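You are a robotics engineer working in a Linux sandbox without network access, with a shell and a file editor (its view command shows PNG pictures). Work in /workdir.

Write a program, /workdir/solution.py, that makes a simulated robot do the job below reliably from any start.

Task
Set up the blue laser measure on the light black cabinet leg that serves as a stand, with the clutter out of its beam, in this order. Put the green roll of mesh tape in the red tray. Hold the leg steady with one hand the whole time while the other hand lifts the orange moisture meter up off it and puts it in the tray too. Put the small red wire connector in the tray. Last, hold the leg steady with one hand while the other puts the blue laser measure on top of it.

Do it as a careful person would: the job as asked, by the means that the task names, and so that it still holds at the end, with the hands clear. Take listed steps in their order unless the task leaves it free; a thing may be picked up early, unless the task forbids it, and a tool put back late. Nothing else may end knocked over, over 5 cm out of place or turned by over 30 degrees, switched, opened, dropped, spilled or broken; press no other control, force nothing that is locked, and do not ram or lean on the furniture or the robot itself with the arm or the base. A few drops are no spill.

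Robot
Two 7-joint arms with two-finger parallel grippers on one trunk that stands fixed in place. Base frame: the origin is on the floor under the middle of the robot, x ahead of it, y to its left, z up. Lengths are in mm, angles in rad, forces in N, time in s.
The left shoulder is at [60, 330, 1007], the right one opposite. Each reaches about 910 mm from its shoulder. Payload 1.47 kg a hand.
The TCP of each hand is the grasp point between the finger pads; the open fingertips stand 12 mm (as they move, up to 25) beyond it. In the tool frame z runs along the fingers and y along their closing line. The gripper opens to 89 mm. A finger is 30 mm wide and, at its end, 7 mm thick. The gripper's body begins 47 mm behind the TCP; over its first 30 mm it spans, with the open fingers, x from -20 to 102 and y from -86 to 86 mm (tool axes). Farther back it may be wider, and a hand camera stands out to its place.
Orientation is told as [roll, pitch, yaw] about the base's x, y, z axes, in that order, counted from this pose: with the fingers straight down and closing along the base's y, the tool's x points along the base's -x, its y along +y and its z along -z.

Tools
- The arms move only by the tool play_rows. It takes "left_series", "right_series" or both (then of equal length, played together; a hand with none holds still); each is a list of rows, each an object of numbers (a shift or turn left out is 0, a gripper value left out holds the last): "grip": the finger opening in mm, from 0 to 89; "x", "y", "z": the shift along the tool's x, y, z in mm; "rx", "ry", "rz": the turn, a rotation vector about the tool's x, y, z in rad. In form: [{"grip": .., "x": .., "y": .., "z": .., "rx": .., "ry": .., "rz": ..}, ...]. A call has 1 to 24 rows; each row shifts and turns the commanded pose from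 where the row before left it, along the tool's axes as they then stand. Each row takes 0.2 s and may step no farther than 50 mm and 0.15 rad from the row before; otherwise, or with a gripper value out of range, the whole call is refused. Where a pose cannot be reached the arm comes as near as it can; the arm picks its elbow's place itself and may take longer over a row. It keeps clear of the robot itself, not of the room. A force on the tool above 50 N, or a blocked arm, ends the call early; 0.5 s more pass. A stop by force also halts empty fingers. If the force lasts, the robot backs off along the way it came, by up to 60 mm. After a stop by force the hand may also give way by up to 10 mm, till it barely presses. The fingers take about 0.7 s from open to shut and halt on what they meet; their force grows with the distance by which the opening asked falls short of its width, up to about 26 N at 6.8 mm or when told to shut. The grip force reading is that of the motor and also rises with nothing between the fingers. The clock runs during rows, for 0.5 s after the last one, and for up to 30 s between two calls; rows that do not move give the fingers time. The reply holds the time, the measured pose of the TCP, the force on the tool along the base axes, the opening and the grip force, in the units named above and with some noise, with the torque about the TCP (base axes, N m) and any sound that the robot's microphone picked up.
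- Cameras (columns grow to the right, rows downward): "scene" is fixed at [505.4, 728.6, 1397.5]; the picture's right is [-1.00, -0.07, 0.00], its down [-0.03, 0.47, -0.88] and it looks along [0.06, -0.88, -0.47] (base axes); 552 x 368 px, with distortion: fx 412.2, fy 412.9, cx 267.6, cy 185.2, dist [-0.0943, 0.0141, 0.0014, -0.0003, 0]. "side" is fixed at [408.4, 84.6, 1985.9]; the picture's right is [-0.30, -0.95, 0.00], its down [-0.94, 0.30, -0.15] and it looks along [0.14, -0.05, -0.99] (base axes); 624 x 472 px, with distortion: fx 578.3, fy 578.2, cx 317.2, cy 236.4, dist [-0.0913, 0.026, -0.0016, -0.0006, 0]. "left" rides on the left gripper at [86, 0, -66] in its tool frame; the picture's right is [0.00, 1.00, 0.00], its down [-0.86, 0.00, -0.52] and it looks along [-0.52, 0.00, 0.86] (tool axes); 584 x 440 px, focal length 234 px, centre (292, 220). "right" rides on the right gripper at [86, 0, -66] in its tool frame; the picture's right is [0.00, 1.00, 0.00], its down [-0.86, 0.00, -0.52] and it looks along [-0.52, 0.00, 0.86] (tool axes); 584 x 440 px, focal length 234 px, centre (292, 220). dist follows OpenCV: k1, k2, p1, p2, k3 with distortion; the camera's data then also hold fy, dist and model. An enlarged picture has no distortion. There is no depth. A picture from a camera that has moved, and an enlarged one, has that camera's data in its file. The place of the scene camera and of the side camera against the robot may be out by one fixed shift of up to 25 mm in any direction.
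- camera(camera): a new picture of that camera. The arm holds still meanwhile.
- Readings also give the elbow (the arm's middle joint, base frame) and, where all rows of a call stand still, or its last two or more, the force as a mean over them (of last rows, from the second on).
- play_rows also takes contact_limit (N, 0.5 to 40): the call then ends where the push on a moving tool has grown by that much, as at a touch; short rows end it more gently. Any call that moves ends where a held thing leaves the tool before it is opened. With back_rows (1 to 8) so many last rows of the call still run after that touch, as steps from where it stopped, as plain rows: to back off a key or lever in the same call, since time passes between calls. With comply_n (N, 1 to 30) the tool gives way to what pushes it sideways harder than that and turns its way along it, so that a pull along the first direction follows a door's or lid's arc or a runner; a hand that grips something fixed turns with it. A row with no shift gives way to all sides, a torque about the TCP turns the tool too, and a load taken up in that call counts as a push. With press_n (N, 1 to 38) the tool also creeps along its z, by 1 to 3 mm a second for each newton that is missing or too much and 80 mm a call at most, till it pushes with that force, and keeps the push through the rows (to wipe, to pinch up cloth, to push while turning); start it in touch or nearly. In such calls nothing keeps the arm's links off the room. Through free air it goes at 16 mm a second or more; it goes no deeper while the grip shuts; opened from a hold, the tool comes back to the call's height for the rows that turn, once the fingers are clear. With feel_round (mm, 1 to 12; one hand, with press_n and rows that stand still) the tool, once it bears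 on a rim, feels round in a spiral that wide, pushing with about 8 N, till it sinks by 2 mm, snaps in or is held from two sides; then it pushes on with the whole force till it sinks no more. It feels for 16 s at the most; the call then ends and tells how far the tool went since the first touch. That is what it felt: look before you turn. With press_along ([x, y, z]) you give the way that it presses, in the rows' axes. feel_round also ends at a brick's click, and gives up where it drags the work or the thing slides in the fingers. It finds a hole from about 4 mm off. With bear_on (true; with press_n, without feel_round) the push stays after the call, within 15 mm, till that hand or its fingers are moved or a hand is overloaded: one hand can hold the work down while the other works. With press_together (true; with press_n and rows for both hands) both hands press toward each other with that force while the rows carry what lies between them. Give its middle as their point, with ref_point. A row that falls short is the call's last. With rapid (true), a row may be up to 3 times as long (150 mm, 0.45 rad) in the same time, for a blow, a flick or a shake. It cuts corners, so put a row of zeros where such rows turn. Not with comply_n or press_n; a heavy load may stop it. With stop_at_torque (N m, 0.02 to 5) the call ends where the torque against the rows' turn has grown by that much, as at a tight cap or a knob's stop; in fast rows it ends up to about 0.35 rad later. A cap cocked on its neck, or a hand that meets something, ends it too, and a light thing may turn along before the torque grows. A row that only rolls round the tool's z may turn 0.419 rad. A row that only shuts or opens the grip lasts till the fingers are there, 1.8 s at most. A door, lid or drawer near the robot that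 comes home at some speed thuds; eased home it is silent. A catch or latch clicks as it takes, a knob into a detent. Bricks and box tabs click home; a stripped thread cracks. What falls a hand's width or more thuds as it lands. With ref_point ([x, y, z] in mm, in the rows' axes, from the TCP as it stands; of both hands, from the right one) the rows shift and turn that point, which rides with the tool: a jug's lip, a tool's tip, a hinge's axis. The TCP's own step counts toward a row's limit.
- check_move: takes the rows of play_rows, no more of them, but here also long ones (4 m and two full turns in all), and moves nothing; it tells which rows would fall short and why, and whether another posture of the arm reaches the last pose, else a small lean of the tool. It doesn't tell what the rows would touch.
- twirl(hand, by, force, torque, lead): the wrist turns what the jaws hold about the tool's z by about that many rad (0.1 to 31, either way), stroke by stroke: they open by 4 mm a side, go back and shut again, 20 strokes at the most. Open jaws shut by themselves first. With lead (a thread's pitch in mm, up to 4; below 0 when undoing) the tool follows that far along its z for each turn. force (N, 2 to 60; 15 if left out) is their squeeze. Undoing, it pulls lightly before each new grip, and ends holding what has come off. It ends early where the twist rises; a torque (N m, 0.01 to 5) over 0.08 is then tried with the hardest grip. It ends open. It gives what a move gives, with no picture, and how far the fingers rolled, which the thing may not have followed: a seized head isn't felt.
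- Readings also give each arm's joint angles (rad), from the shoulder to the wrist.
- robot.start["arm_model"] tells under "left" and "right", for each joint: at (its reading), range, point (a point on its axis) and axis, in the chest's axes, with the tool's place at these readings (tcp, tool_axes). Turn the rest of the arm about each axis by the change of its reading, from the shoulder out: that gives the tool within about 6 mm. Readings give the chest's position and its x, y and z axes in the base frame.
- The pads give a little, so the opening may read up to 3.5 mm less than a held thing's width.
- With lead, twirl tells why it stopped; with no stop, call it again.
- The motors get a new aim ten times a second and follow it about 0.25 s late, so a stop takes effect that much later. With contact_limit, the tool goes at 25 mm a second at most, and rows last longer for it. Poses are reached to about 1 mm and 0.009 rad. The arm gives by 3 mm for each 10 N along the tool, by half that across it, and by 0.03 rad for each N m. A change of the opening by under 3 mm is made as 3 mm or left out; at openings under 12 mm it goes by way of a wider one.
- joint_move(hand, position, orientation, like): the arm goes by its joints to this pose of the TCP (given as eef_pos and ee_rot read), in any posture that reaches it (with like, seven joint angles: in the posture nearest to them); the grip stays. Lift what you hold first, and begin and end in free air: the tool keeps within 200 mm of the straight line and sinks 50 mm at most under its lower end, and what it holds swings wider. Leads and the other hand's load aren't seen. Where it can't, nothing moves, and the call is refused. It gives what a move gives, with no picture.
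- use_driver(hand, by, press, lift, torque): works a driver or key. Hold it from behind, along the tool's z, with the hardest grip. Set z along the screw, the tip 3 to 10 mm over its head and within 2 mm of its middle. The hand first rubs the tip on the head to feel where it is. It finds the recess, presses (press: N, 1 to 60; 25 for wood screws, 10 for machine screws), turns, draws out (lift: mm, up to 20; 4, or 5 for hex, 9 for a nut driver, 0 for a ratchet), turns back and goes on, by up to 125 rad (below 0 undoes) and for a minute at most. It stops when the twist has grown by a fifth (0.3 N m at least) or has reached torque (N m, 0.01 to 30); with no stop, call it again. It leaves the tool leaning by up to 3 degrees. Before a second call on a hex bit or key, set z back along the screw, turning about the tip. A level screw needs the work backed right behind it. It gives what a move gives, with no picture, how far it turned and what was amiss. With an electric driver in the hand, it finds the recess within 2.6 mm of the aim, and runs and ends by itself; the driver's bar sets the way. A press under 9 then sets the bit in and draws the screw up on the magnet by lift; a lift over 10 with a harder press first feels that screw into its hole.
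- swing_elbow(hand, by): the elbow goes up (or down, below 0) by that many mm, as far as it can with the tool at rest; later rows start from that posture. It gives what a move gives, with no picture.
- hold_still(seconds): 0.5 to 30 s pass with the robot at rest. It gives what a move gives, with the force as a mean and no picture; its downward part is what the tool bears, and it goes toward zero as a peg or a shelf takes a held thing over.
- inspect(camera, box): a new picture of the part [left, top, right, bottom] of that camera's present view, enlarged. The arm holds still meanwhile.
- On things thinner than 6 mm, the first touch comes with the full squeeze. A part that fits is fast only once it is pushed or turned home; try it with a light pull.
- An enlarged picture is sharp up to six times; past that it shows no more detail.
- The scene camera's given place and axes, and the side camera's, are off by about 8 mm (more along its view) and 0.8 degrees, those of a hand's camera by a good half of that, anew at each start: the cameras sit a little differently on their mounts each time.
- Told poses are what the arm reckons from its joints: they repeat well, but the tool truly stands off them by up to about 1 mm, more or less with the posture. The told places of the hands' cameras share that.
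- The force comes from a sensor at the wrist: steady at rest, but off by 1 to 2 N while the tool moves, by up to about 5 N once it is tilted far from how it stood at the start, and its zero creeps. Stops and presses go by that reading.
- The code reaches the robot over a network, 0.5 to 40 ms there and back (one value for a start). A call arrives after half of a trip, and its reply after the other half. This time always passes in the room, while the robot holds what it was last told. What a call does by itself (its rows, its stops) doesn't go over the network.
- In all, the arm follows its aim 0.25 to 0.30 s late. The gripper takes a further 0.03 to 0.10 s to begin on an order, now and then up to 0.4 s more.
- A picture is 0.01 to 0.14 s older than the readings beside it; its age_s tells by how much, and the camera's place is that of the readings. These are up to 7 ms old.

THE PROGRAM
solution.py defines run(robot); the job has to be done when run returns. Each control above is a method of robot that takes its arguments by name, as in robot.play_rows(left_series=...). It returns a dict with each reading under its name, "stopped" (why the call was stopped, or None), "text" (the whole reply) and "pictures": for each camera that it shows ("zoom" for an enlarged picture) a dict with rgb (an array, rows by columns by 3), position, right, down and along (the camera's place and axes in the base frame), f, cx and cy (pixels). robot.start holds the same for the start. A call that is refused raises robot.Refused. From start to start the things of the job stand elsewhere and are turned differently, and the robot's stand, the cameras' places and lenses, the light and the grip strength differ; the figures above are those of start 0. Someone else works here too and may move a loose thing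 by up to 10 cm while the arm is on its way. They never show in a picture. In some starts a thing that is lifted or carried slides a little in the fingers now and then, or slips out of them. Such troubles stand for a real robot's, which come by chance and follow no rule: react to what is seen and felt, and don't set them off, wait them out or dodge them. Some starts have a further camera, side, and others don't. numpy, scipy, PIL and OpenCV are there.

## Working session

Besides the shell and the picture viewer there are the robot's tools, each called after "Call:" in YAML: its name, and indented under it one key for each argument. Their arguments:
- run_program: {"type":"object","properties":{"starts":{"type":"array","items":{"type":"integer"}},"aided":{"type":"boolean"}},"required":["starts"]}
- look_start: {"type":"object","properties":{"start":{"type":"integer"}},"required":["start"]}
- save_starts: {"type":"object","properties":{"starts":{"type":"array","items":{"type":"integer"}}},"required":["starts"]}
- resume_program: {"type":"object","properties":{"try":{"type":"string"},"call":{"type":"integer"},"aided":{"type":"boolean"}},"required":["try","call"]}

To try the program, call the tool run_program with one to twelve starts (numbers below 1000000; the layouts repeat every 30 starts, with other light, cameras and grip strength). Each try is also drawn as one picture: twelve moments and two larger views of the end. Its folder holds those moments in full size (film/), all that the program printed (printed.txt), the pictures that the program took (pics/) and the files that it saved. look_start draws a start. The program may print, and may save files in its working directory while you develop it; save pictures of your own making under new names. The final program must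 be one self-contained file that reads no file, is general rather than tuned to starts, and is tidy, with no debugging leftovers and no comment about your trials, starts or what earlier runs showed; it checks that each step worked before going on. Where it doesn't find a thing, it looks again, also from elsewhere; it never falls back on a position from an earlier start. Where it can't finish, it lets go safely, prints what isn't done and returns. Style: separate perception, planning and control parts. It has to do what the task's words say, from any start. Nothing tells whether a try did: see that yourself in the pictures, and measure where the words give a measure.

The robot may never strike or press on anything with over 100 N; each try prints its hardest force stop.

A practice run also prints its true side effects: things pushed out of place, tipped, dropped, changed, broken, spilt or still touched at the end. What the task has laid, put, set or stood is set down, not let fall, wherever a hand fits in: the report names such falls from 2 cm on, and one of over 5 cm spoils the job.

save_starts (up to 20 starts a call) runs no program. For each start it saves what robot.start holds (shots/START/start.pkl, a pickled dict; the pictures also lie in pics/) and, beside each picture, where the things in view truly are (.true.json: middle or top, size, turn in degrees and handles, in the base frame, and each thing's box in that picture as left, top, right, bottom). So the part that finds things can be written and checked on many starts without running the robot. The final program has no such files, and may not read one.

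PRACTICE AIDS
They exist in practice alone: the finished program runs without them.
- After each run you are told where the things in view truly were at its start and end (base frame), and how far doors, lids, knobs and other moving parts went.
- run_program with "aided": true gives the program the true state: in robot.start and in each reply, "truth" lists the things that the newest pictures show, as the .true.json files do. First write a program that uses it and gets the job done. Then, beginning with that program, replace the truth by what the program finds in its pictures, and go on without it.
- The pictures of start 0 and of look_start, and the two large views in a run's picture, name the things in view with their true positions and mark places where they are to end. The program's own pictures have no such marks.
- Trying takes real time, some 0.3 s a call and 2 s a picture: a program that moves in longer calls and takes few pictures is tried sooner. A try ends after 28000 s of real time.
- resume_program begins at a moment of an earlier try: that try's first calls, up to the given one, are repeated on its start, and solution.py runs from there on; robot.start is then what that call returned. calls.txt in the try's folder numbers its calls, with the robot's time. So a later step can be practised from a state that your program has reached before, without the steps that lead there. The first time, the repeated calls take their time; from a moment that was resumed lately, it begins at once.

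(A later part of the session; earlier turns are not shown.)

```bash
cd /workdir && cat src/a_geometry.py src/c_arm.py
```

```text
"""Clear a bench into the tray and set the laser measure on the cabinet leg.

The file has five parts: geometry, perception, planning, control and the task.
Lengths are in mm and angles in rad; a pose is a 4 x 4 matrix in the base frame.
"""
import functools
import itertools
from types import SimpleNamespace

import cv2
import numpy as np
from scipy.sparse.csgraph import dijkstra
from scipy.spatial.transform import Rotation

# ======================================================================================
# Geometry: poses, and the shapes of the hand and of the things
# ======================================================================================

HANDS = ("left", "right")
UP = np.array([0.0, 0.0, 1.0])
BENCH_TOP = 890.0


def other(hand):
    return HANDS[hand == "left"]


def pose_of(position=(0, 0, 0), rotation=None):
    pose = np.eye(4)
    pose[:3, 3] = position
    if rotation is not None:
        pose[:3, :3] = rotation
    return pose


def turn(x=0.0, y=0.0, z=0.0):
    """The pose that turns by this rotation vector."""
    return pose_of(rotation=cv2.Rodrigues(np.array([x, y, z], float))[0])


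def shift(x=0.0, y=0.0, z=0.0):
    return pose_of((x, y, z))


def nudge(step):
    return shift(*step[:3]) @ turn(*step[3:])


def invert(pose):
    return np.linalg.inv(pose)


def carry(pose, points):
    """Points given in the frame of a pose (or of a stack of poses), in the outer frame."""
    return points @ np.swapaxes(pose[..., :3, :3], -1, -2) + pose[..., None, :3, 3]


def heading(vector):
    return np.arctan2(vector[..., 1], vector[..., 0])


def wrap(angle):
    return (angle + np.pi) % (2 * np.pi) - np.pi


def length(vectors):
    return np.sqrt(np.sum(np.square(vectors), axis=-1))


def apart(a, b):
    """Distance and angle between two poses."""
    cosine = (np.sum(a[..., :3, :3] * b[..., :3, :3], axis=(-1, -2)) - 1) / 2
    return length(a[..., :3, 3] - b[..., :3, 3]), np.arccos(np.clip(cosine, -1, 1))


def between(a, b, step, angle_step):
    """Poses on the straight way from a to b, without a."""
    distance, angle = apart(a, b)
    count = int(max(1, np.ceil(distance / step), np.ceil(angle / angle_step)))
    spin = Rotation.from_matrix(a[:3, :3].T @ b[:3, :3]).as_rotvec()
    return [pose_of(a[:3, 3] + t * (b[:3, 3] - a[:3, 3]), (a @ turn(*(t * spin)))[:3, :3])
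            for t in np.arange(1, count + 1) / count]


def aimed(position, azimuth, tilt=0.0, roll=0.0):
    """A tool pose: fingers down, camera toward the azimuth, fingers swung that way by tilt."""
    return (shift(*position) @ turn(z=azimuth) @ turn(x=roll) @ turn(y=-tilt)
            @ np.diag([1.0, -1.0, -1.0, 1.0]))


def ring(radius, z, count=32):
    angle = np.arange(count) * 2 * np.pi / count
    return np.c_[radius * np.cos(angle), radius * np.sin(angle), np.full(count, z)]


def drum(radius, low, high):
    return np.vstack([ring(radius, low), ring(radius, high)])


def rounded_rectangle(long, wide, radius, z):
    quarter = np.radians([0, 30, 60, 90])
    corners = [np.c_[sx * (long / 2 - radius) + radius * np.cos(quarter + k * np.pi / 2),
                     sy * (wide / 2 - radius) + radius * np.sin(quarter + k * np.pi / 2),
                     np.full(4, z)]
               for k, (sx, sy) in enumerate([(1, 1), (-1, 1), (-1, -1), (1, -1)])]
    return np.vstack(corners)


def rounded_box(long, wide, high, radius):
    layers = []
    for angle, side in itertools.product(np.radians([0, 45, 88]), (-1, 1)):
        inset = 2 * radius * (1 - np.cos(angle))
        z = side * (high / 2 - radius + radius * np.sin(angle))
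        layers.append(rounded_rectangle(long - inset, wide - inset, radius * np.cos(angle), z))
    return np.vstack(layers)


def corners(xs, ys, zs):
    return np.array(list(itertools.product(xs, ys, zs)), float)


def edges(xs, ys, zs, spacing=12.0):
    """Points along the edges of a box."""
    spans = (xs, ys, zs)
    points = []
    for axis, (low, high) in enumerate(spans):
        marks = np.linspace(low, high, int(np.ceil(abs(high - low) / spacing)) + 1)
        points.append(corners(*spans[:axis], marks, *spans[axis + 1:]))
    return np.unique(np.vstack(points), axis=0)


def balls(points, radius=0.0):
    """Rows of x, y, z and radius."""
    points = np.asarray(points, float)
    return np.c_[points, np.broadcast_to(radius, len(points))]


def from_slabs(*beyond):
    """Signed distance from a solid, given how far points lie beyond each of its slabs."""
    outside = np.sqrt(sum(np.square(np.maximum(part, 0)) for part in beyond))
    return outside + np.minimum(np.maximum.reduce(beyond), 0)


def from_span(values, span):
    return np.abs(values - (span[0] + span[1]) / 2) - (span[1] - span[0]) / 2


def from_box(points, *spans):
    return from_slabs(*[from_span(points[..., axis], span) for axis, span in enumerate(spans)])


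def from_tube(points, radii, zs):
    radius = np.hypot(points[..., 0], points[..., 1])
    return from_slabs(from_span(radius, radii), from_span(points[..., 2], zs))


def from_drum(points, radius, zs):
    return from_tube(points, (-radius, radius), zs)


class Shape:
    """What a camera sees: convex parts of one colour, parts that hide them, a display on top."""

    def __init__(self, colour, parts, covers=(), display=None):
        self.colour, self.parts, self.covers, self.display = colour, parts, list(covers), display


class Thing(Shape):
    """A thing of the job. Its frame lies in its middle, z up, x along its length."""

    def __init__(self, name, size, distance, skin, **looks):
        super().__init__(**looks)
        self.name, self.size, self.distance, self.skin = name, np.array(size), distance, skin
        self.round = size[0] == size[1]
        self.radius = length(skin).max()

    def standing(self, x, y, level, yaw=0.0, attitude=np.eye(4)):
        """Its pose at rest on a level."""
        height = -carry(attitude, np.vstack(self.parts))[:, 2].min()
        return shift(x, y, level + height) @ turn(z=yaw) @ attitude


def device(name, colour, size, display, fittings):
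    """A hand-held device: a rounded box with a display, and boxes for switches and pins."""
    boxes = [tuple((-side / 2, side / 2) for side in size)] + fittings
    return Thing(name, size, lambda p: np.minimum.reduce([from_box(p, *box) for box in boxes]),
                 np.vstack([edges(*box) for box in boxes]), colour=colour,
                 parts=[rounded_box(*size, 6.5)],
                 display=corners(display, (-15.4, 15.4), (size[2] / 2 + 0.3,)))


TRAY_INSIDE = ((-126, 126), (-86, 86), (-26, 300))
TRAY_FLOOR = BENCH_TOP + 4
TAPE_RADII = (34.0, 75.0)
LEG_DRUMS = ((37.5, (-50, -40)), (18.5, (-45, 9)), (14.5, (0, 50)))
LEG_TOP = BENCH_TOP + 100

TRAY = Thing("red tray", (268, 188, 60),
             lambda p: np.maximum(from_box(p, (-134, 134), (-94, 94), (-30, 30)),
                                  -from_box(p, *TRAY_INSIDE)),
             edges((-130, 130), (-90, 90), (-30, 30), 30), colour="red",
             parts=[np.vstack([rounded_rectangle(268, 188, 15, 30),
                               rounded_rectangle(268, 188, 15, 26),
                               rounded_rectangle(258, 178, 10, -30)])])
TAPE = Thing("mesh tape", (150, 150, 50), lambda p: from_tube(p, TAPE_RADII, (-25, 25)),
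             drum(75, -25, 25), colour="green", parts=[drum(75, -25, 25)])
METER = device("moisture meter", "orange", (130, 55, 28), (-1, 54),
               [((-60, -38), (-8, 8), (14, 29)), ((65, 80), (-11, 11), (-2, 2))])
LASER = device("laser measure", "blue", (125, 55, 30), (-1, 52),
               [((-55, -38), (-8, 8), (15, 30)), ((-25, -7), (-9, 9), (15, 24))])
CONNECTOR = Thing("wire connector", (17, 17, 26), lambda p: from_drum(p, 9.0, (-13, 13)),
                  np.vstack([ring(8.5, -13, 8), ring(5, 13, 8)]), colour="red",
                  parts=[np.vstack([ring(8, -13, 16), ring(4.3, 13, 16)])])
LEG = Thing("cabinet leg", (75, 75, 100),
            lambda p: np.minimum.reduce([from_drum(p, *part) for part in LEG_DRUMS]),
            np.vstack([ring(radius, z, 12) for radius, zs in LEG_DRUMS for z in zs]),
            colour="black", parts=[drum(radius, *zs) for radius, zs in LEG_DRUMS])

OPEN = 89.0
HAND_CAMERA = pose_of((86.3, 0, -66), [[0, -0.856, -0.517], [1, 0, 0], [0, -0.517, 0.856]])


def fingertip(gap):
    """How far the fingertips stand beyond the TCP; they swing forward as the jaws close."""
    return np.sqrt(55.0 ** 2 - (gap / 2 - 9) ** 2) - 30


def fingers(gap):
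    """The two fingers as a camera sees them, in the tool frame."""
    tip, parts, covers = fingertip(gap) - 2.5, [], []
    for side in (-1, 1):
        def across(near, far):
            return side * (gap / 2 + near), side * (gap / 2 + far)
        parts += [corners((-15.1, 15.1), across(2, 7.1), (tip - 41, tip)),
                  corners((-14.5, 14.5), across(-0.1, 3), (tip - 40, tip + 0.5))]
        covers += [corners((-11, 11), across(3, 15), (tip - 45, tip - 8)),
                   corners((-18, 18), across(-1, 22), (tip - 75, tip - 36))]
    return Shape("grey", parts, covers)


def linkage(gap):
    """The knuckle of one finger and the bend of its link, in the tool frame."""
    return (np.array([0, gap / 2 + 9, fingertip(gap) - 48]),
            np.array([0, np.interp(gap, (0, 38, 60, 89), (45, 63, 71, 81)),
                      np.interp(gap, (0, 38, 60, 89), (-45, -53, -61, -74))]))


@functools.lru_cache(maxsize=None)
def hand_balls(gap):
    """Balls that make up the hand in detail, in the tool frame."""
    tip, inner = fingertip(gap), gap / 2
    knuckle, bend = linkage(gap)
    side = np.vstack([
        balls(edges((-15, 15), (inner, inner + 7), (tip - 41, tip), 11)),
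        balls(corners((-9, 9), (inner + 13,), tip - np.arange(9, 46, 9))),
        balls(corners((-15, 0, 15), (inner + 17,), (tip - 47,))),
        balls(knuckle + corners((-7, 7), (0,), (0,)), 9),
        balls(np.linspace(knuckle, bend, 5)[1:], 8),
        balls(np.linspace(bend, (0, 45, -90), 3)[1:], 10)])
    palm = np.vstack([
        balls(corners((-21, 4, 30), np.linspace(-50, 50, 7), (-48,)), 2),
        balls(corners((4,), (-28, 0, 28), (-73,)), 27),
        balls(corners((0,), (-17, 17), (-110,)), 38),
        balls(corners((-57, -33), (-17, 0, 17), (-122, -83)), 2),
        balls([(x, y, z) for x, z in ((76, -79), (98, -67), (110, -89), (88, -101))
               for y in (-16, 0, 16)], 4),
        balls([(93, 0, -84), (68, 0, -104), (45, 0, -119)], 17),
        balls(corners((0,), (0,), (-150, -185, -220, -253)), 46)])
    return np.vstack([side, side * [1, -1, 1, 1], palm])


@functools.lru_cache(maxsize=None)
def hand_bulk(gap):
    """A few large balls that enclose the hand, in the tool frame."""
    knuckle, bend = linkage(gap)
    side = np.vstack([balls(corners((0,), (gap / 2 + 5,), fingertip(gap) - np.array([11, 30])), 19),
                      balls(np.linspace(knuckle, bend, 3), (19, 14, 14)),
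                      balls([(4, 24, -78)], 40)])
    return np.vstack([side, side * [1, -1, 1, 1],
                      balls([(-45, 0, -102), (93, 0, -84), (58, 0, -110)], (28, 26, 22)),
                      balls(corners((0,), (0,), (-115, -160, -205, -253)), 48)])


def placed(poses, shape):
    """Balls given in the frame of each pose of a stack, in the base frame: (n, count, 4)."""
    middles = carry(poses, shape[:, :3])
    return np.concatenate([middles, np.broadcast_to(shape[:, 3:], middles.shape[:-1] + (1,))], -1)


# ======================================================================================
# Planning
# ======================================================================================

class Arm:
    """Kinematics of one arm; every method works on stacks of joint vectors."""

    LEAST_ELBOW_BEND = 0.66

    def __init__(self, model, chest):
        self.at = np.array(model["at"])
        self.low, self.high = np.array(model["range"]).T + [[0.12], [-0.12]]
        self.low[3] = self.LEAST_ELBOW_BEND
        self.points = carry(chest, np.array(model["point"]))
        self.axes = np.array(model["axis"]) @ chest[:3, :3].T
        self.axes /= length(self.axes)[:, None]
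        self.cross = np.cross(np.eye(3), self.axes[:, None])
        axes = Rotation.from_matrix(np.array(model["tool_axes"]).T).as_matrix()
        self.tool_at = chest @ pose_of(model["tcp"], axes)
        self.shoulder = self.points[1]
        wrist_axis = self.axes[4]
        self.forearm_at = self.points[4] + wrist_axis * (
            (self.points[3] - self.points[4]) @ wrist_axis)

    def links(self, joints):
        """How each link has moved from the model's readings: (n, 7, 4, 4)."""
        angles = (joints - self.at)[..., None, None]
        spins = (np.eye(3) + np.sin(angles) * self.cross
                 + (1 - np.cos(angles)) * (self.cross @ self.cross))
        moves = np.zeros(joints.shape + (4, 4))
        moves[..., :3, :3], moves[..., 3, 3] = spins, 1
        moves[..., :3, 3] = self.points - np.einsum("njab,jb->nja", spins, self.points)
        for joint in range(1, 7):
            moves[:, joint] = moves[:, joint - 1] @ moves[:, joint]
        return moves

    def pivots(self, moves):
        return np.einsum("njab,jb->nja", moves[..., :3, :3], self.points) + moves[..., :3, 3]

    def tool(self, joints):
        return self.links(joints)[:, 6] @ self.tool_at

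    def solve(self, targets, joints, rounds=25):
        """Joint vectors near the given ones that reach the targets, and which of them do."""
        joints = np.array(joints, float)
        for remaining in range(rounds, -1, -1):
            moves = self.links(joints)
            tools = moves[:, 6] @ self.tool_at
            spin = Rotation.from_matrix(targets[:, :3, :3] @ tools[:, :3, :3].transpose(0, 2, 1))
            error = np.c_[(targets - tools)[:, :3, 3] / 400, spin.as_rotvec()]
            size = length(error)
            if not remaining or size.max() < 5e-4:
                break
            axes = np.einsum("njab,jb->nja", moves[..., :3, :3], self.axes)
            sweep = np.cross(axes, tools[:, None, :3, 3] - self.pivots(moves)) / 400
            slopes = np.concatenate([sweep, axes], axis=2)
            normal = slopes.transpose(0, 2, 1) @ slopes + np.eye(6) * 4e-4
            error *= np.minimum(1, 0.5 / (size + 1e-9))[:, None]
            step = (slopes @ np.linalg.solve(normal, error[..., None]))[..., 0]
            step /= np.maximum(1, np.abs(step).max(axis=1, keepdims=True) / 0.5)
            joints = np.clip(joints + step, np.minimum(self.low, joints),
                             np.maximum(self.high, joints))
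        return joints, size < 2.5e-3

    def in_range(self, targets):
        """A quick test that rules out most poses which are too far."""
        wrists = targets[..., :3, 3] - 247 * targets[..., :3, 2] - self.shoulder
        along = np.sum(wrists * targets[..., :3, 2], axis=-1)
        across = np.sqrt(np.maximum(np.sum(wrists ** 2, axis=-1) - along ** 2, 0))
        return np.hypot(along, across - 76) < 648

    def reach(self, targets, lean=0.0):
        """Joint vectors for the targets with the elbow up, or leaning to a side."""
        wrists = targets[:, :3, 3] - 230 * targets[:, :3, 2] - self.shoulder
        stretch = np.clip((length(wrists) - 250) / 450, 0, 1)
        joints = np.zeros((len(targets), 7))
        joints[:, 0] = heading(wrists) * np.sign(self.axes[0, 2]) - lean * (1 - stretch)
        joints[:, 1], joints[:, 2] = -0.3 + 1.4 * stretch, lean
        joints[:, 3], joints[:, 5] = 2.3 - 1.4 * stretch, 1.1
        rest = self.tool(joints)
        facing = np.einsum("nab,na->nb", rest[:, :3, :3], targets[:, :3, 0])
        roll = heading(facing) * np.sign(self.axes[6] @ self.tool_at[:3, 2])
        joints[:, 6] = np.clip(roll, self.low[6], self.high[6])
        return self.solve(targets, joints)

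    def follow(self, joints, poses):
        """The joints along a row of tool poses, or None where the arm can't follow."""
        path = []
        for pose in poses:
            step, reached = self.solve(pose[None], joints[None], rounds=8)
            if not reached[0] or np.abs(step[0] - joints).max() > 0.7:
                return None
            joints = step[0]
            path.append(joints)

    def balls(self, joints):
        """Balls round the upper arm, the forearm and the wrist: (n, count, 4)."""
        moves = self.links(joints)
        _, _, upper, elbow, wrist, _, _ = self.pivots(moves).transpose(1, 0, 2)
        forearm = (carry(moves[:, 3], self.forearm_at[None])[:, 0] + elbow) / 2
        middles = [self.shoulder + share * (upper - self.shoulder) for share in (0.3, 0.6, 0.9)]
        middles += [elbow] + [forearm + share * (wrist - forearm) for share in np.arange(6) / 5]
        radii = np.broadcast_to([60, 60, 65, 75, 65, 62, 56, 52, 52, 55], (len(joints), 10))
        return np.concatenate([np.stack(middles, axis=1), radii[..., None]], axis=2)

    def column(self):
        return balls(self.shoulder + corners((0,), (0,), (-240, -160, -80, 0)), 72)

    def strain(self, joints):
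        """A cost for postures near joint limits, a stretched elbow or a straight wrist."""
        room = np.minimum(joints - self.low, self.high - joints)
        return (np.sum(np.maximum(0, 1 - room / 0.35) ** 2, axis=1)
                + 0.05 * np.sum(joints[:, (2, 4, 6)] ** 2, axis=1)
                + 0.3 * np.maximum(0, 1 - np.abs(joints[:, 5]) / 0.4))
```

```bash
cd /workdir && cat src/d_plan.py
```

```text
AMPLE = 25.0

# Fixed parts of the workplace, as boxes in the frame of the bench's free front corner.
FIXTURES = {
    "bench": ((-2500, 0), (0, 620), (-900, 0)),
    "side counter": ((-2500, -690), (-700, 0), (-900, 0)),
    "robot's stand": ((-2500, 2500), (-2500, 2500), (-900, -130)),
    "wall": ((-2500, 2500), (615, 900), (-900, 1500)),
    "wall rail": ((-2500, 2500), (584, 620), (52, 180)),
    "tools by the wall": ((30, 2500), (545, 620), (-900, 1500)),
    "wall cabinet": ((-2500, -190), (225, 620), (530, 1500)),
    "dust sheet": ((-2500, 25), (190, 240), (455, 1500)),
    "dust sheet's low end": ((-400, 25), (190, 240), (415, 1500)),
}


class Room:
    """What is known to stand where, and how far a hand or an arm keeps from it."""

    def __init__(self, arms):
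        self.arms = arms
        self.bench = None
        self.poses = {}
        self.bodies = {}

    def imagined(self, poses=None, bodies=None):
        """A copy in which things stand elsewhere (or, with None, nowhere)."""
        room = Room(self.arms)
        room.bench = self.bench
        room.poses = {thing: pose for thing, pose in {**self.poses, **(poses or {})}.items()
                      if pose is not None}
        room.bodies = {**self.bodies, **(bodies or {})}
        return room

    def over_bench(self, points, margin=0.0):
        local = carry(invert(self.bench), np.atleast_2d(points))
        return np.maximum(from_span(local[..., 0], FIXTURES["bench"][0]),
                          from_span(local[..., 1], FIXTURES["bench"][1])) < -margin

    def from_fixtures(self, groups, names=FIXTURES):
        """For each group of balls, its distance from the fixed parts of the workplace."""
        local = carry(invert(self.bench), groups[..., :3])
        radii = groups[..., 3]
        low = (local - radii[..., None]).min(axis=1) - AMPLE
        high = (local + radii[..., None]).max(axis=1) + AMPLE
        least = np.full(len(groups), AMPLE)
        for name in names:
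            box = np.array(FIXTURES[name])
            near = np.all((low < box[:, 1]) & (high > box[:, 0]), axis=1)
            if near.any():
                distances = (from_box(local[near], *box) - radii[near]).min(axis=1)
                least[near] = np.minimum(least[near], distances)
        return least

    def from_things(self, groups, without=()):
        """For each group of balls, its distance from the things."""
        least = np.full(groups.shape[:2], AMPLE)
        for thing, pose in self.poses.items():
            if thing not in without:
                near = length(groups[..., :3] - pose[:3, 3]) - groups[..., 3] < thing.radius + AMPLE
                close = groups[near]
                distances = thing.distance(carry(invert(pose), close[:, :3])) - close[:, 3]
                least[near] = np.minimum(least[near], distances)
        return least.min(axis=1)

    def from_all(self, groups, without=()):
        return np.minimum(self.from_fixtures(groups), self.from_things(groups, without))

    def hand_clearance(self, tools, gap):
        return self.from_all(placed(tools, hand_balls(round(gap))))

    def body(self, hand, joints, gap):
        """Balls that enclose an arm with its hand, for a stack of joint vectors."""
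        arm = self.arms[hand]
        return np.concatenate([arm.balls(joints), placed(arm.tool(joints), hand_bulk(round(gap)))], 1)

    def arm_clearance(self, hand, joints, gap):
        """How far the arm keeps from the room, and arm and hand from the rest of the robot."""
        body = self.body(hand, joints, gap)
        own = np.concatenate([np.broadcast_to(self.arms[hand].column(), (len(body), 4, 4)),
                              body[:, :3]], axis=1)
        rest = np.vstack([self.arms[other(hand)].column(), self.bodies.get(other(hand), own[0, :0])])
        return np.minimum.reduce([self.from_all(body[:, :10]) - 4,
                                  from_balls(body[:, 8:], own) - 10,
                                  from_balls(body, rest[None]) - BETWEEN_ARMS])

    def clearance(self, hand, joints, gap):
        return np.minimum(self.hand_clearance(self.arms[hand].tool(joints), gap),
                          self.arm_clearance(hand, joints, gap))


BETWEEN_ARMS = 8.0


def from_balls(groups, others):
    spans = length(groups[:, :, None, :3] - others[:, None, :, :3])
    return (spans - groups[:, :, None, 3] - others[:, None, :, 3]).min(axis=(1, 2))


def tight(clearance, wanted):
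    """A cost that is 0 with the wanted clearance and 1 with none."""
    return np.maximum(0, 1 - clearance / wanted) ** 2


def postures(room, hand, tools, gap, leans=(0.0,)):
    """For each tool pose the best joint vector and its cost, which is inf if there is none."""
    arm = room.arms[hand]
    best, costs = np.zeros((len(tools), 7)), np.full(len(tools), np.inf)
    near = np.flatnonzero(arm.in_range(tools)) if len(tools) else []
    for lean in leans if len(near) else ():
        joints, reached = arm.reach(tools[near], lean)
        if reached.any():
            index, joints = near[reached], joints[reached]
            clearance = room.arm_clearance(hand, joints, gap)
            cost = arm.strain(joints) + tight(clearance, 20) + 0.1 * abs(lean)
            better = (clearance > 1) & (cost < costs[index])
            best[index[better]], costs[index[better]] = joints[better], cost[better]
    return best, costs


def sweep(room, hand, joints, waypoints, gap, load=None):
    """Follow straight ways through the waypoints in thought; None if the arm can't.

    load is a held thing and its pose in the tool frame. The result has the joint path, the
    least clearance of arm and hand, and the load's clearance at each step.
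    """
    arm = room.arms[hand]
    poses = [arm.tool(joints[None])[0]]
    for waypoint in waypoints:
        poses += between(poses[-1], waypoint, 30, 0.15)
    path = arm.follow(joints, poses)
    if path is None:
        return None
    fine = np.array([poses[0]] + [step for a, b in zip(poses, poses[1:])
                                  for step in between(a, b, 8, 0.06)])
    clearance = min(room.hand_clearance(fine, gap).min(), room.arm_clearance(hand, path, gap).min())
    result = SimpleNamespace(path=path, clearance=clearance, tools=fine, waypoints=waypoints)
    if load is not None:
        result.load = room.from_all(placed(fine @ load[1], balls(load[0].skin)))
    return result


def joint_line(start, end):
    return np.linspace(start, end, int(np.abs(end - start).max() / 0.035) + 2)


def plan_travel(room, hand, start, end, gap):
    """Joint vectors that lead an empty hand from start to end through free air, or None."""
    arm = room.arms[hand]
    ends = np.array([start, end])
    tools = arm.tool(ends)
    slack = np.minimum(room.clearance(hand, ends, gap) - 1.5, 12)

    def free(a, b):
        line = joint_line(a, b)
        places = arm.tool(line)[:, :3, 3]
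        needed = np.minimum(12, (slack + 0.08 * length(places[:, None] - tools[:, :3, 3])).min(1))
        straight = np.linspace(places[0], places[-1], len(line))
        return (length(places - straight).max() < 170
                and places[:, 2].min() > min(places[0, 2], places[-1, 2]) - 35
                and np.all(room.clearance(hand, line, gap) > needed))

    if free(start, end):
        return [end]
    stops = [home_joints(arm, hand, turned) for turned in (0.0, 0.5, 1.0)]
    for joints, tool in zip(ends, tools):
        inward = (arm.shoulder - tool[:3, 3]) * [1, 1, 0]
        inward /= length(inward)
        backs = [shift(*(way * inward + rise * UP)) @ tool
                 for way in (0, 80, 180) for rise in (-80, 0, 50, 110)]
        backs += [tool @ shift(z=-way) for way in (60, 130)]
        solved, reached = arm.solve(np.array(backs), np.tile(joints, (len(backs), 1)))
        stops += list(solved[reached])
    stops += [(a + b) / 2 for a, b in itertools.combinations(stops[::3], 2)]
    stops = np.array(stops)
    stops = np.vstack([ends, stops[room.clearance(hand, stops, gap) > 12]])
    spans = length(stops[:, None] - stops) + 0.5
    checked = set()
    for _ in range(400):
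        total, before = dijkstra(np.where(np.isfinite(spans), spans, 0), indices=1,
                                 return_predecessors=True)
        if not np.isfinite(total[0]):
            break
        route = [0]
        while route[-1] != 1:
            route.append(before[route[-1]])
        for a, b in zip(route, route[1:]):
            if (a, b) not in checked and not free(stops[a], stops[b]):
                spans[a, b] = spans[b, a] = np.inf
                break
            checked.add((a, b))
        else:
            return list(stops[route[1:]])
    return None


def home_joints(arm, hand, turned=0.0):
    """The arm drawn in and turned to its own side; turned = 1 brings it round to the front."""
    azimuth = (0.9 if hand == "left" else -0.9) * (1 - turned)
    place = carry(shift(*arm.shoulder) @ turn(z=azimuth), np.array([[290.0, 0, 55]]))[0]
    return arm.reach(aimed(place, azimuth)[None])[0][0]


def plan_views(room, hand, point, gap):
    """Joint vectors from which the hand's camera has a point in clear view, best first."""
    radial = heading(point - room.arms[hand].shoulder)
    sight = carry(HAND_CAMERA, np.array([[0, -0.12, 1.0]]))[0] - HAND_CAMERA[:3, 3]
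    tools, costs, azimuths = [], [], []
    for side, tilt, distance in itertools.product(
            np.radians([0, -30, 30, -60, 60, -90, 90]), np.radians([20, 35, 50, 65]), (250, 300, 380)):
        tools.append(aimed(point, radial + side, tilt)
                     @ shift(*-(HAND_CAMERA[:3, 3] + distance * sight)))
        costs.append(0.1 * abs(side) + (tilt - 0.5) ** 2 + distance / 300)
        azimuths.append(radial + side)
    tools = np.array(tools)
    joints, strain = postures(room, hand, tools, gap)
    costs = np.where(room.hand_clearance(tools, gap) > 15, costs + strain, np.inf)
    return [SimpleNamespace(joints=joints[k], azimuth=azimuths[k], cost=costs[k])
            for k in np.argsort(costs) if np.isfinite(costs[k])]


def pad_points(gap):
    return corners(np.linspace(-13.5, 13.5, 10), (0,), fingertip(gap) - 2 - np.arange(1.5, 39, 3))


def pinch(point, azimuth, tilt, depth, width):
    """The tool pose whose pads reach this deep below a point of a top face, centred on it.

    Also gives how far the sunk part of the pads spreads to either side.
    """
    pad = carry(aimed((0, 0, 0), 0, tilt), pad_points(width))
    level = pad[:, 2].min() - 1.5 + depth
    sunk = pad[pad[:, 2] < level, 0]
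    middle, spread = (sunk.max() + sunk.min()) / 2, np.ptp(sunk) / 2 + 1.5
    return shift(*point) @ turn(z=azimuth) @ aimed((-middle, 0, -level), 0, tilt), spread


def device_grasps(thing, pose):
    """Pinches across a device, from above or slanting along it."""
    flat = abs(pose[2, 2]) > 0.7
    width, height = thing.size[1:] if flat else thing.size[:0:-1]
    for end, tilt, back, depth in itertools.product(
            (0, np.pi), np.radians([0, 12, 24, 34, 43, 52, 60]), (-22, 0, 14, 28, 40, 50), (17, 24)):
        azimuth = heading(pose[:, 0]) + end
        point = carry(shift(*pose[:3, 3]) @ turn(z=azimuth), np.array([[-back, 0, height / 2]]))[0]
        tool, _ = pinch(point, azimuth, tilt, depth + (6 if tilt > 0.5 else 0) * (depth < 20), width)
        pad = carry(invert(pose) @ tool, pad_points(width))
        touching = np.all(np.abs(pad) < thing.size / 2 - 3, axis=1)
        if touching.sum() >= 20:
            lever = abs(pad[touching, 0].mean())
            yield tool, width, 0.3 * tilt ** 2 + (lever / 55) ** 2 + 18 / touching.sum()


def tape_grasps(thing, pose):
    """Pinches of the roll's wall, with one finger in the hole."""
    inner, outer = TAPE_RADII
    for azimuth, side, tilt, depth in itertools.product(
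            np.radians(np.arange(0, 360, 15)), (-1, 1), np.radians([0, 12, 24, 40, 52]), (22, 30, 38)):
        _, spread = pinch((0, 0, 0), 0, tilt, depth, 45)
        if spread < 25:
            wall = np.sqrt(inner ** 2 - spread ** 2)
            offset = np.array([[0, side * (outer + wall) / 2, thing.size[2] / 2]])
            point = carry(shift(*pose[:3, 3]) @ turn(z=azimuth), offset)[0]
            tool, _ = pinch(point, azimuth, tilt, depth, outer - wall)
            yield tool, outer - wall, 2.5 * tilt ** 2 + 15 / depth


def connector_grasps(thing, pose):
    """Pinches across the connector, upright or lying."""
    lying = abs(pose[2, 2]) < 0.7
    azimuths = (heading(pose[:, 2]) + np.radians([-20, 0, 20, 160, 180, 200]) if lying
                else np.radians(np.arange(0, 360, 20)))
    top = thing.size[0 if lying else 2] / 2
    for azimuth, tilt, spare in itertools.product(azimuths, np.radians([0, 15, 30, 42]), (5.5, 9)):
        depth = 2 * top - spare
        tool, _ = pinch(pose[:3, 3] + top * UP, azimuth, tilt, depth, 15)
        yield tool, 15.0, tilt ** 2 + 8 / depth + lying * abs(tool[:3, 1] @ pose[:3, 2])


GRASPS = {TAPE: tape_grasps, METER: device_grasps, LASER: device_grasps, CONNECTOR: connector_grasps}


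def plan_grasps(room, hand, thing):
    """Grasps of a thing where it lies that this hand can take, cheapest first."""
    tools, widths, costs = map(np.array, zip(*GRASPS[thing](thing, room.poses[thing])))
    near = room.arms[hand].in_range(tools)
    tools, widths, costs = tools[near], np.round(widths[near]), costs[near]
    openings, fits = np.zeros(len(tools)), np.full(len(tools), np.inf)
    around = room.imagined({thing: None})
    for width in np.unique(widths):
        index = np.flatnonzero(widths == width)
        shut = around.hand_clearance(tools[index], width)
        for spare in (28, 20, 12):
            clearance = room.hand_clearance(tools[index], width + spare)
            fit = np.where((clearance > 2) & (shut > 1.5), tight(clearance, 7) + 4 / spare, np.inf)
            better = fit < fits[index]
            openings[index[better]], fits[index[better]] = width + spare, fit[better]
    index = np.flatnonzero(np.isfinite(fits))
    joints, strain = postures(room, hand, tools[index], OPEN, leans=(0.0, -0.7, 0.7))
    grasps = [SimpleNamespace(hand=hand, tool=tools[k], width=widths[k], opening=openings[k],
                              joints=joints[n], cost=costs[k] + fits[k] + strain[n],
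                              held=invert(tools[k]) @ room.poses[thing])
              for n, k in enumerate(index) if np.isfinite(strain[n])]
    return sorted(grasps, key=lambda grasp: grasp.cost)


def plan_way_out(room, hand, joints, gap, distance):
    """The roomiest way of an empty hand back out of where it is; reversed, it is the way in."""
    tool = room.arms[hand].tool(joints[None])[0]
    back = -tool[:3, 2]
    level = back * [1, 1, 0] if abs(back[2]) < 0.99 else -tool[:3, 0] * [1, 1, 0]
    level /= length(level)
    ways = [[distance * back], [30 * UP, 30 * UP + (distance - 30) * back],
            [0.5 * distance * back, 0.5 * distance * (back + level)],
            [45 * UP, 45 * UP + (distance - 45) * level],
            [distance * (0.95 * level + 0.3 * UP)], [distance * level], [0.6 * distance * back]]
    best = None
    for rank, way in enumerate(ways):
        result = sweep(room, hand, joints, [shift(*step) @ tool for step in way], gap)
        if result is not None and result.clearance > 0.5:
            end = room.clearance(hand, result.path[-1:], gap)[0]
            result.cost = 0.05 * rank + 0.5 * tight(result.clearance, 6) + tight(end, 15)
            if best is None or result.cost < best.cost:
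                best = result
            if best.cost < 0.05 * (rank + 3):
                break
    return best


def tray_targets(room, thing, attitude):
    """Poses for a thing on the tray's free floor, and their costs."""
    tray = room.poses[TRAY]
    yaws = (0,) if thing.round else np.radians([0, 82, 90, 98, 180, 262, 270, 278, 45, 135, 225, 315])
    xs, ys = ((-47, -43, 43, 47), (-6, 0, 6)) if thing is TAPE else (
        np.arange(-105, 106, 3 if thing is METER else 7), np.arange(-63, 64, 7))
    poses = np.array([tray @ shift(x, y) @ turn(z=yaw) for x in xs for y in ys for yaw in yaws])
    poses[:, 2, 3] = thing.standing(0, 0, TRAY_FLOOR, 0, attitude)[2, 3]
    poses = poses @ attitude
    skins = placed(shift(z=12) @ poses, balls(thing.skin))
    clearance = room.from_things(skins, without=(thing,))
    inside = from_box(carry(invert(tray), skins[..., :3]), *TRAY_INSIDE).max(axis=1) < 0
    costs = tight(clearance, 10)
    if thing is TAPE:
        costs += (47 - np.abs(carry(invert(tray), poses[:, :3, 3])[:, 0])) / 6
    elif TAPE in room.poses:
        costs += length((poses - room.poses[TAPE])[:, :2, 3]) < TAPE_RADII[0]
    index = np.flatnonzero(inside & (clearance > 2.5))
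    index = index[np.argsort(costs[index], kind="stable")][:160]
    poses, costs = poses[index], costs[index]
    if thing.round:
        poses, costs = poses[::max(1, len(poses) // 20)], costs[::max(1, len(poses) // 20)]
        return spun(poses, costs, 20)
    return poses, costs


def spun(poses, costs, degrees):
    """Each pose turned all round about its own upright."""
    turned = [pose_of(pose[:3, 3], (turn(z=yaw) @ pose)[:3, :3])
              for pose in poses for yaw in np.radians(np.arange(0, 360, degrees))]
    return np.array(turned).reshape(-1, 4, 4), np.repeat(costs, 360 // degrees)


def leg_targets(room, thing, attitude):
    x, y, _ = room.poses[LEG][:3, 3]
    return spun([thing.standing(x, y, LEG_TOP)], [0.0], 10)


def plan_releases(room, hand, held, width, targets, now):
    """Tool poses that put a held thing on one of the targets, cheapest first."""
    poses, costs = targets
    if not len(poses):
        return []
    tools = poses @ invert(held)
    index = np.flatnonzero(room.arms[hand].in_range(tools))
    releases = []
    for short, penalty in ((0, 0.0), (5, 0.8), (10, 1.6)):
        if not len(index) or len(releases) > 8:
            break
        lifted = shift(z=short) @ tools[index]
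        shut = room.hand_clearance(lifted, width)
        kept = np.flatnonzero(shut > 1.5)
        if not len(kept):
            continue
        narrow = np.minimum(shut[kept], room.hand_clearance(lifted[kept], width + 8))
        kept, narrow = kept[narrow > 1.5], narrow[narrow > 1.5]
        cost = (costs[index[kept]] + penalty + 1.5 * tight(narrow, 8)
                + 0.1 * apart(lifted[kept], now)[1])
        order = np.argsort(cost)[:150]
        joints, strain = postures(room, hand, lifted[kept[order]], width)
        releases += [SimpleNamespace(tool=lifted[kept[k]], target=poses[index[kept[k]]], short=short,
                                     cost=cost[k] + strain[n])
                     for n, k in enumerate(order) if np.isfinite(strain[n])]
        index = np.delete(index, kept)
    return sorted(releases, key=lambda release: release.cost)


def plan_lift(room, hand, joints, thing, held, width):
    """The way of a grasped thing up off its place, first sideways if something hangs over it."""
    arm = room.arms[hand]
    tool = arm.tool(joints[None])[0]
    inward = (arm.shoulder - tool[:3, 3]) * [1, 1, 0]
    inward /= length(inward)
    front = -room.bench[:3, 1]
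    ways = [[12 * UP], [12 * UP + 12 * inward], [2 * UP + 2 * inward, 10 * UP + 30 * inward]]
    ways += [[1.5 * UP, 1.5 * UP + way * front, 12 * UP + (way + 4) * front] for way in (14, 28, 42)]
    for way in ways:
        result = sweep(room, hand, joints, [shift(*step) @ tool for step in way], width, (thing, held))
        if result is not None and result.clearance > 0 and result.load.min() > min(result.load[0], 0) - 2:
            above = placed(shift(z=25) @ result.tools[-1:] @ held, balls(thing.skin))
            if result.load[-1] > 5 and room.from_fixtures(above)[0] > 8:
                return result
    return None


def plan_carry(room, hand, joints, thing, held, width, release):
    """A low way of a held thing to a point over its target, and from there down."""
    arm = room.arms[hand]
    tool = arm.tool(joints[None])[0]
    foot = carry(tool @ held, thing.skin)[:, 2].min()
    goal_foot = carry(release.tool @ held, thing.skin)[:, 2].min()
    skin = balls(thing.skin)
    drops = np.arange(14, 110, 4.0)
    clear = room.from_all(placed(np.array([shift(z=z) for z in drops]) @ release.tool @ held, skin))
    lowest = goal_foot + drops[np.argmax(clear > 12)]
    middle = (tool[:3, 3] + release.tool[:3, 3]) / 2
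    inward = (arm.shoulder - middle) * [1, 1, 0]
    inward /= length(inward)
    best = None
    for level, drawn, aside in itertools.product(BENCH_TOP + np.array([20, 72, 84, 112, 145]),
                                                 (0, 40), (0, 90, -90)):
        level = max(level, lowest)
        rise = max(level - foot, 0)
        start = shift(*(rise * UP + drawn * inward)) @ tool
        over = shift(z=level - goal_foot) @ release.tool
        halfway = shift(*(aside * inward)) @ between(start, over, apart(start, over)[0] / 1.9 + 1e-6, 9)[0]
        waypoints = [start, halfway, over]
        quick = np.array([step for a, b in zip([tool] + waypoints, waypoints)
                          for step in between(a, b, 15, 0.15)])
        load = room.from_all(placed(quick @ held, skin))
        first = room.from_all(placed((tool @ held)[None], skin))[0]
        if (load.min() < min(8, first - 1.5) or not arm.in_range(quick).all()
                or not room.over_bench((halfway @ held)[:3, 3], 20)[0]):
            continue
        result = sweep(room, hand, joints, waypoints + [release.tool], width, (thing, held))
        if result is None:
            continue
        result.cost = (tight(result.clearance, 8) + 0.3 * tight(load.min(), 12) + abs(aside) / 400
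                       + drawn / 400 + (level - BENCH_TOP) / 400 + 0.3 * arm.strain(result.path).max())
        if result.clearance > 0.5 and (best is None or result.cost < best.cost):
            best = result
            if result.clearance > 4 or aside or drawn:
                break
    return best


def plan_delivery(room, hand, joints, thing, held, width, targets, tries=6):
    """How to bring a held thing onto a target and get the hand out again; None if there's no way."""
    room = room.imagined({thing: None})
    now = room.arms[hand].tool(joints[None])[0]
    tried = []
    for release in plan_releases(room, hand, held, width, targets, now):
        if any(apart(release.tool, tool)[0] < 25 and apart(release.tool, tool)[1] < 0.3 for tool in tried):
            continue
        if len(tried) == tries:
            break
        tried.append(release.tool)
        release.carry = plan_carry(room, hand, joints, thing, held, width, release)
        if release.carry is None:
            continue
        after = room.imagined({thing: release.target})
        for spare in (22, 14, 8):
            release.opening = width + spare
            release.way_out = plan_way_out(after, hand, release.carry.path[-1], release.opening, 70)
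            if release.way_out is not None and (spare == 8 or release.way_out.clearance > 2.5):
                release.cost += release.carry.cost + release.way_out.cost
                return release
    return None


def plan_moves(room, hand, thing, targets, count=3):
    """Whole plans for one hand to pick a thing up and deliver it, cheapest first."""
    bare = room.imagined({thing: None})
    options = []
    for grasp in plan_grasps(room, hand, thing)[:70]:
        if len(options) >= 8 and grasp.cost > sorted(cost for cost, _ in options)[7]:
            break
        releases = plan_releases(bare, hand, grasp.held, grasp.width, targets, grasp.tool)
        if releases:
            options.append((grasp.cost + releases[0].cost, grasp))
    plans = []
    for _, grasp in sorted(options, key=lambda option: option[0])[:16]:
        grasp.way_in = plan_way_out(room, hand, grasp.joints, grasp.opening, 90)
        lift = grasp.way_in and plan_lift(bare, hand, grasp.joints, thing, grasp.held, grasp.width)
        delivery = lift and plan_delivery(room, hand, lift.path[-1], thing, grasp.held, grasp.width,
                                          targets, tries=3)
        if delivery:
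            plans.append(SimpleNamespace(hand=hand, grasp=grasp, lift=lift, delivery=delivery,
                                         cost=grasp.cost + grasp.way_in.cost + delivery.cost))
            if len(plans) == count:
                break
    return sorted(plans, key=lambda plan: plan.cost)


LEG_WIDTH = 37.0


def plan_hold(room, hand, avoid):
    """A grasp of the leg's column from the side that keeps clear of the given balls."""
    x, y, _ = room.poses[LEG][:3, 3]
    tools, costs = [], []
    for azimuth, slope, height, ahead in itertools.product(
            np.radians(np.arange(0, 360, 10)), np.radians([12, 17, 23, 30, 38]), (36, 42, 48), (0, 12)):
        tools.append(aimed((x, y, BENCH_TOP + height), azimuth, np.pi / 2 - slope) @ shift(z=-ahead))
        costs.append(ahead / 60 + (height - 36) / 40)
    tools, costs = np.array(tools), np.array(costs)
    near = room.arms[hand].in_range(tools)
    near[near] = from_balls(placed(tools[near], hand_bulk(LEG_WIDTH)), avoid[None]) > BETWEEN_ARMS
    tools, costs = tools[near], costs[near]
    if not len(tools):
        return None
    clearance = np.minimum(room.hand_clearance(tools, 78), room.hand_clearance(tools, LEG_WIDTH + 16))
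    tools, costs = tools[clearance > 3], (costs + tight(clearance, 8))[clearance > 3]
    joints, strain = postures(room, hand, tools, LEG_WIDTH, leans=(0.0, -0.6, 0.6, -1.2, 1.2))
    index = np.flatnonzero(np.isfinite(strain))
    if not len(index):
        return None
    spare = from_balls(room.body(hand, joints[index], LEG_WIDTH), avoid[None]) - BETWEEN_ARMS
    total = np.where(spare > 2, costs[index] + strain[index] + 2 * tight(spare, 45), np.inf)
    for n in np.argsort(total)[:12]:
        k = index[n]
        way_in = np.isfinite(total[n]) and plan_way_out(room, hand, joints[k], 78, 90)
        if way_in and way_in.clearance > 2:
            return SimpleNamespace(hand=hand, tool=tools[k], joints=joints[k], opening=78, way_in=way_in,
                                   width=LEG_WIDTH, spare=spare[n], cost=total[n] + way_in.cost)
    return None


def swept_balls(room, plan, thing):
    """The room that a planned move takes up."""
    grasp, delivery = plan.grasp, plan.delivery
    carried = np.vstack([plan.lift.path, delivery.carry.path])
    parts = [room.body(plan.hand, grasp.way_in.path, grasp.opening),
             room.body(plan.hand, carried, grasp.width),
             room.body(plan.hand, delivery.way_out.path, delivery.opening),
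             placed(room.arms[plan.hand].tool(carried) @ grasp.held, balls(thing.skin[::6], 4))]
    every = np.vstack([part.reshape(-1, 4) for part in parts])
    return every[np.unique(np.round(every / 14), axis=0, return_index=True)[1]]
```

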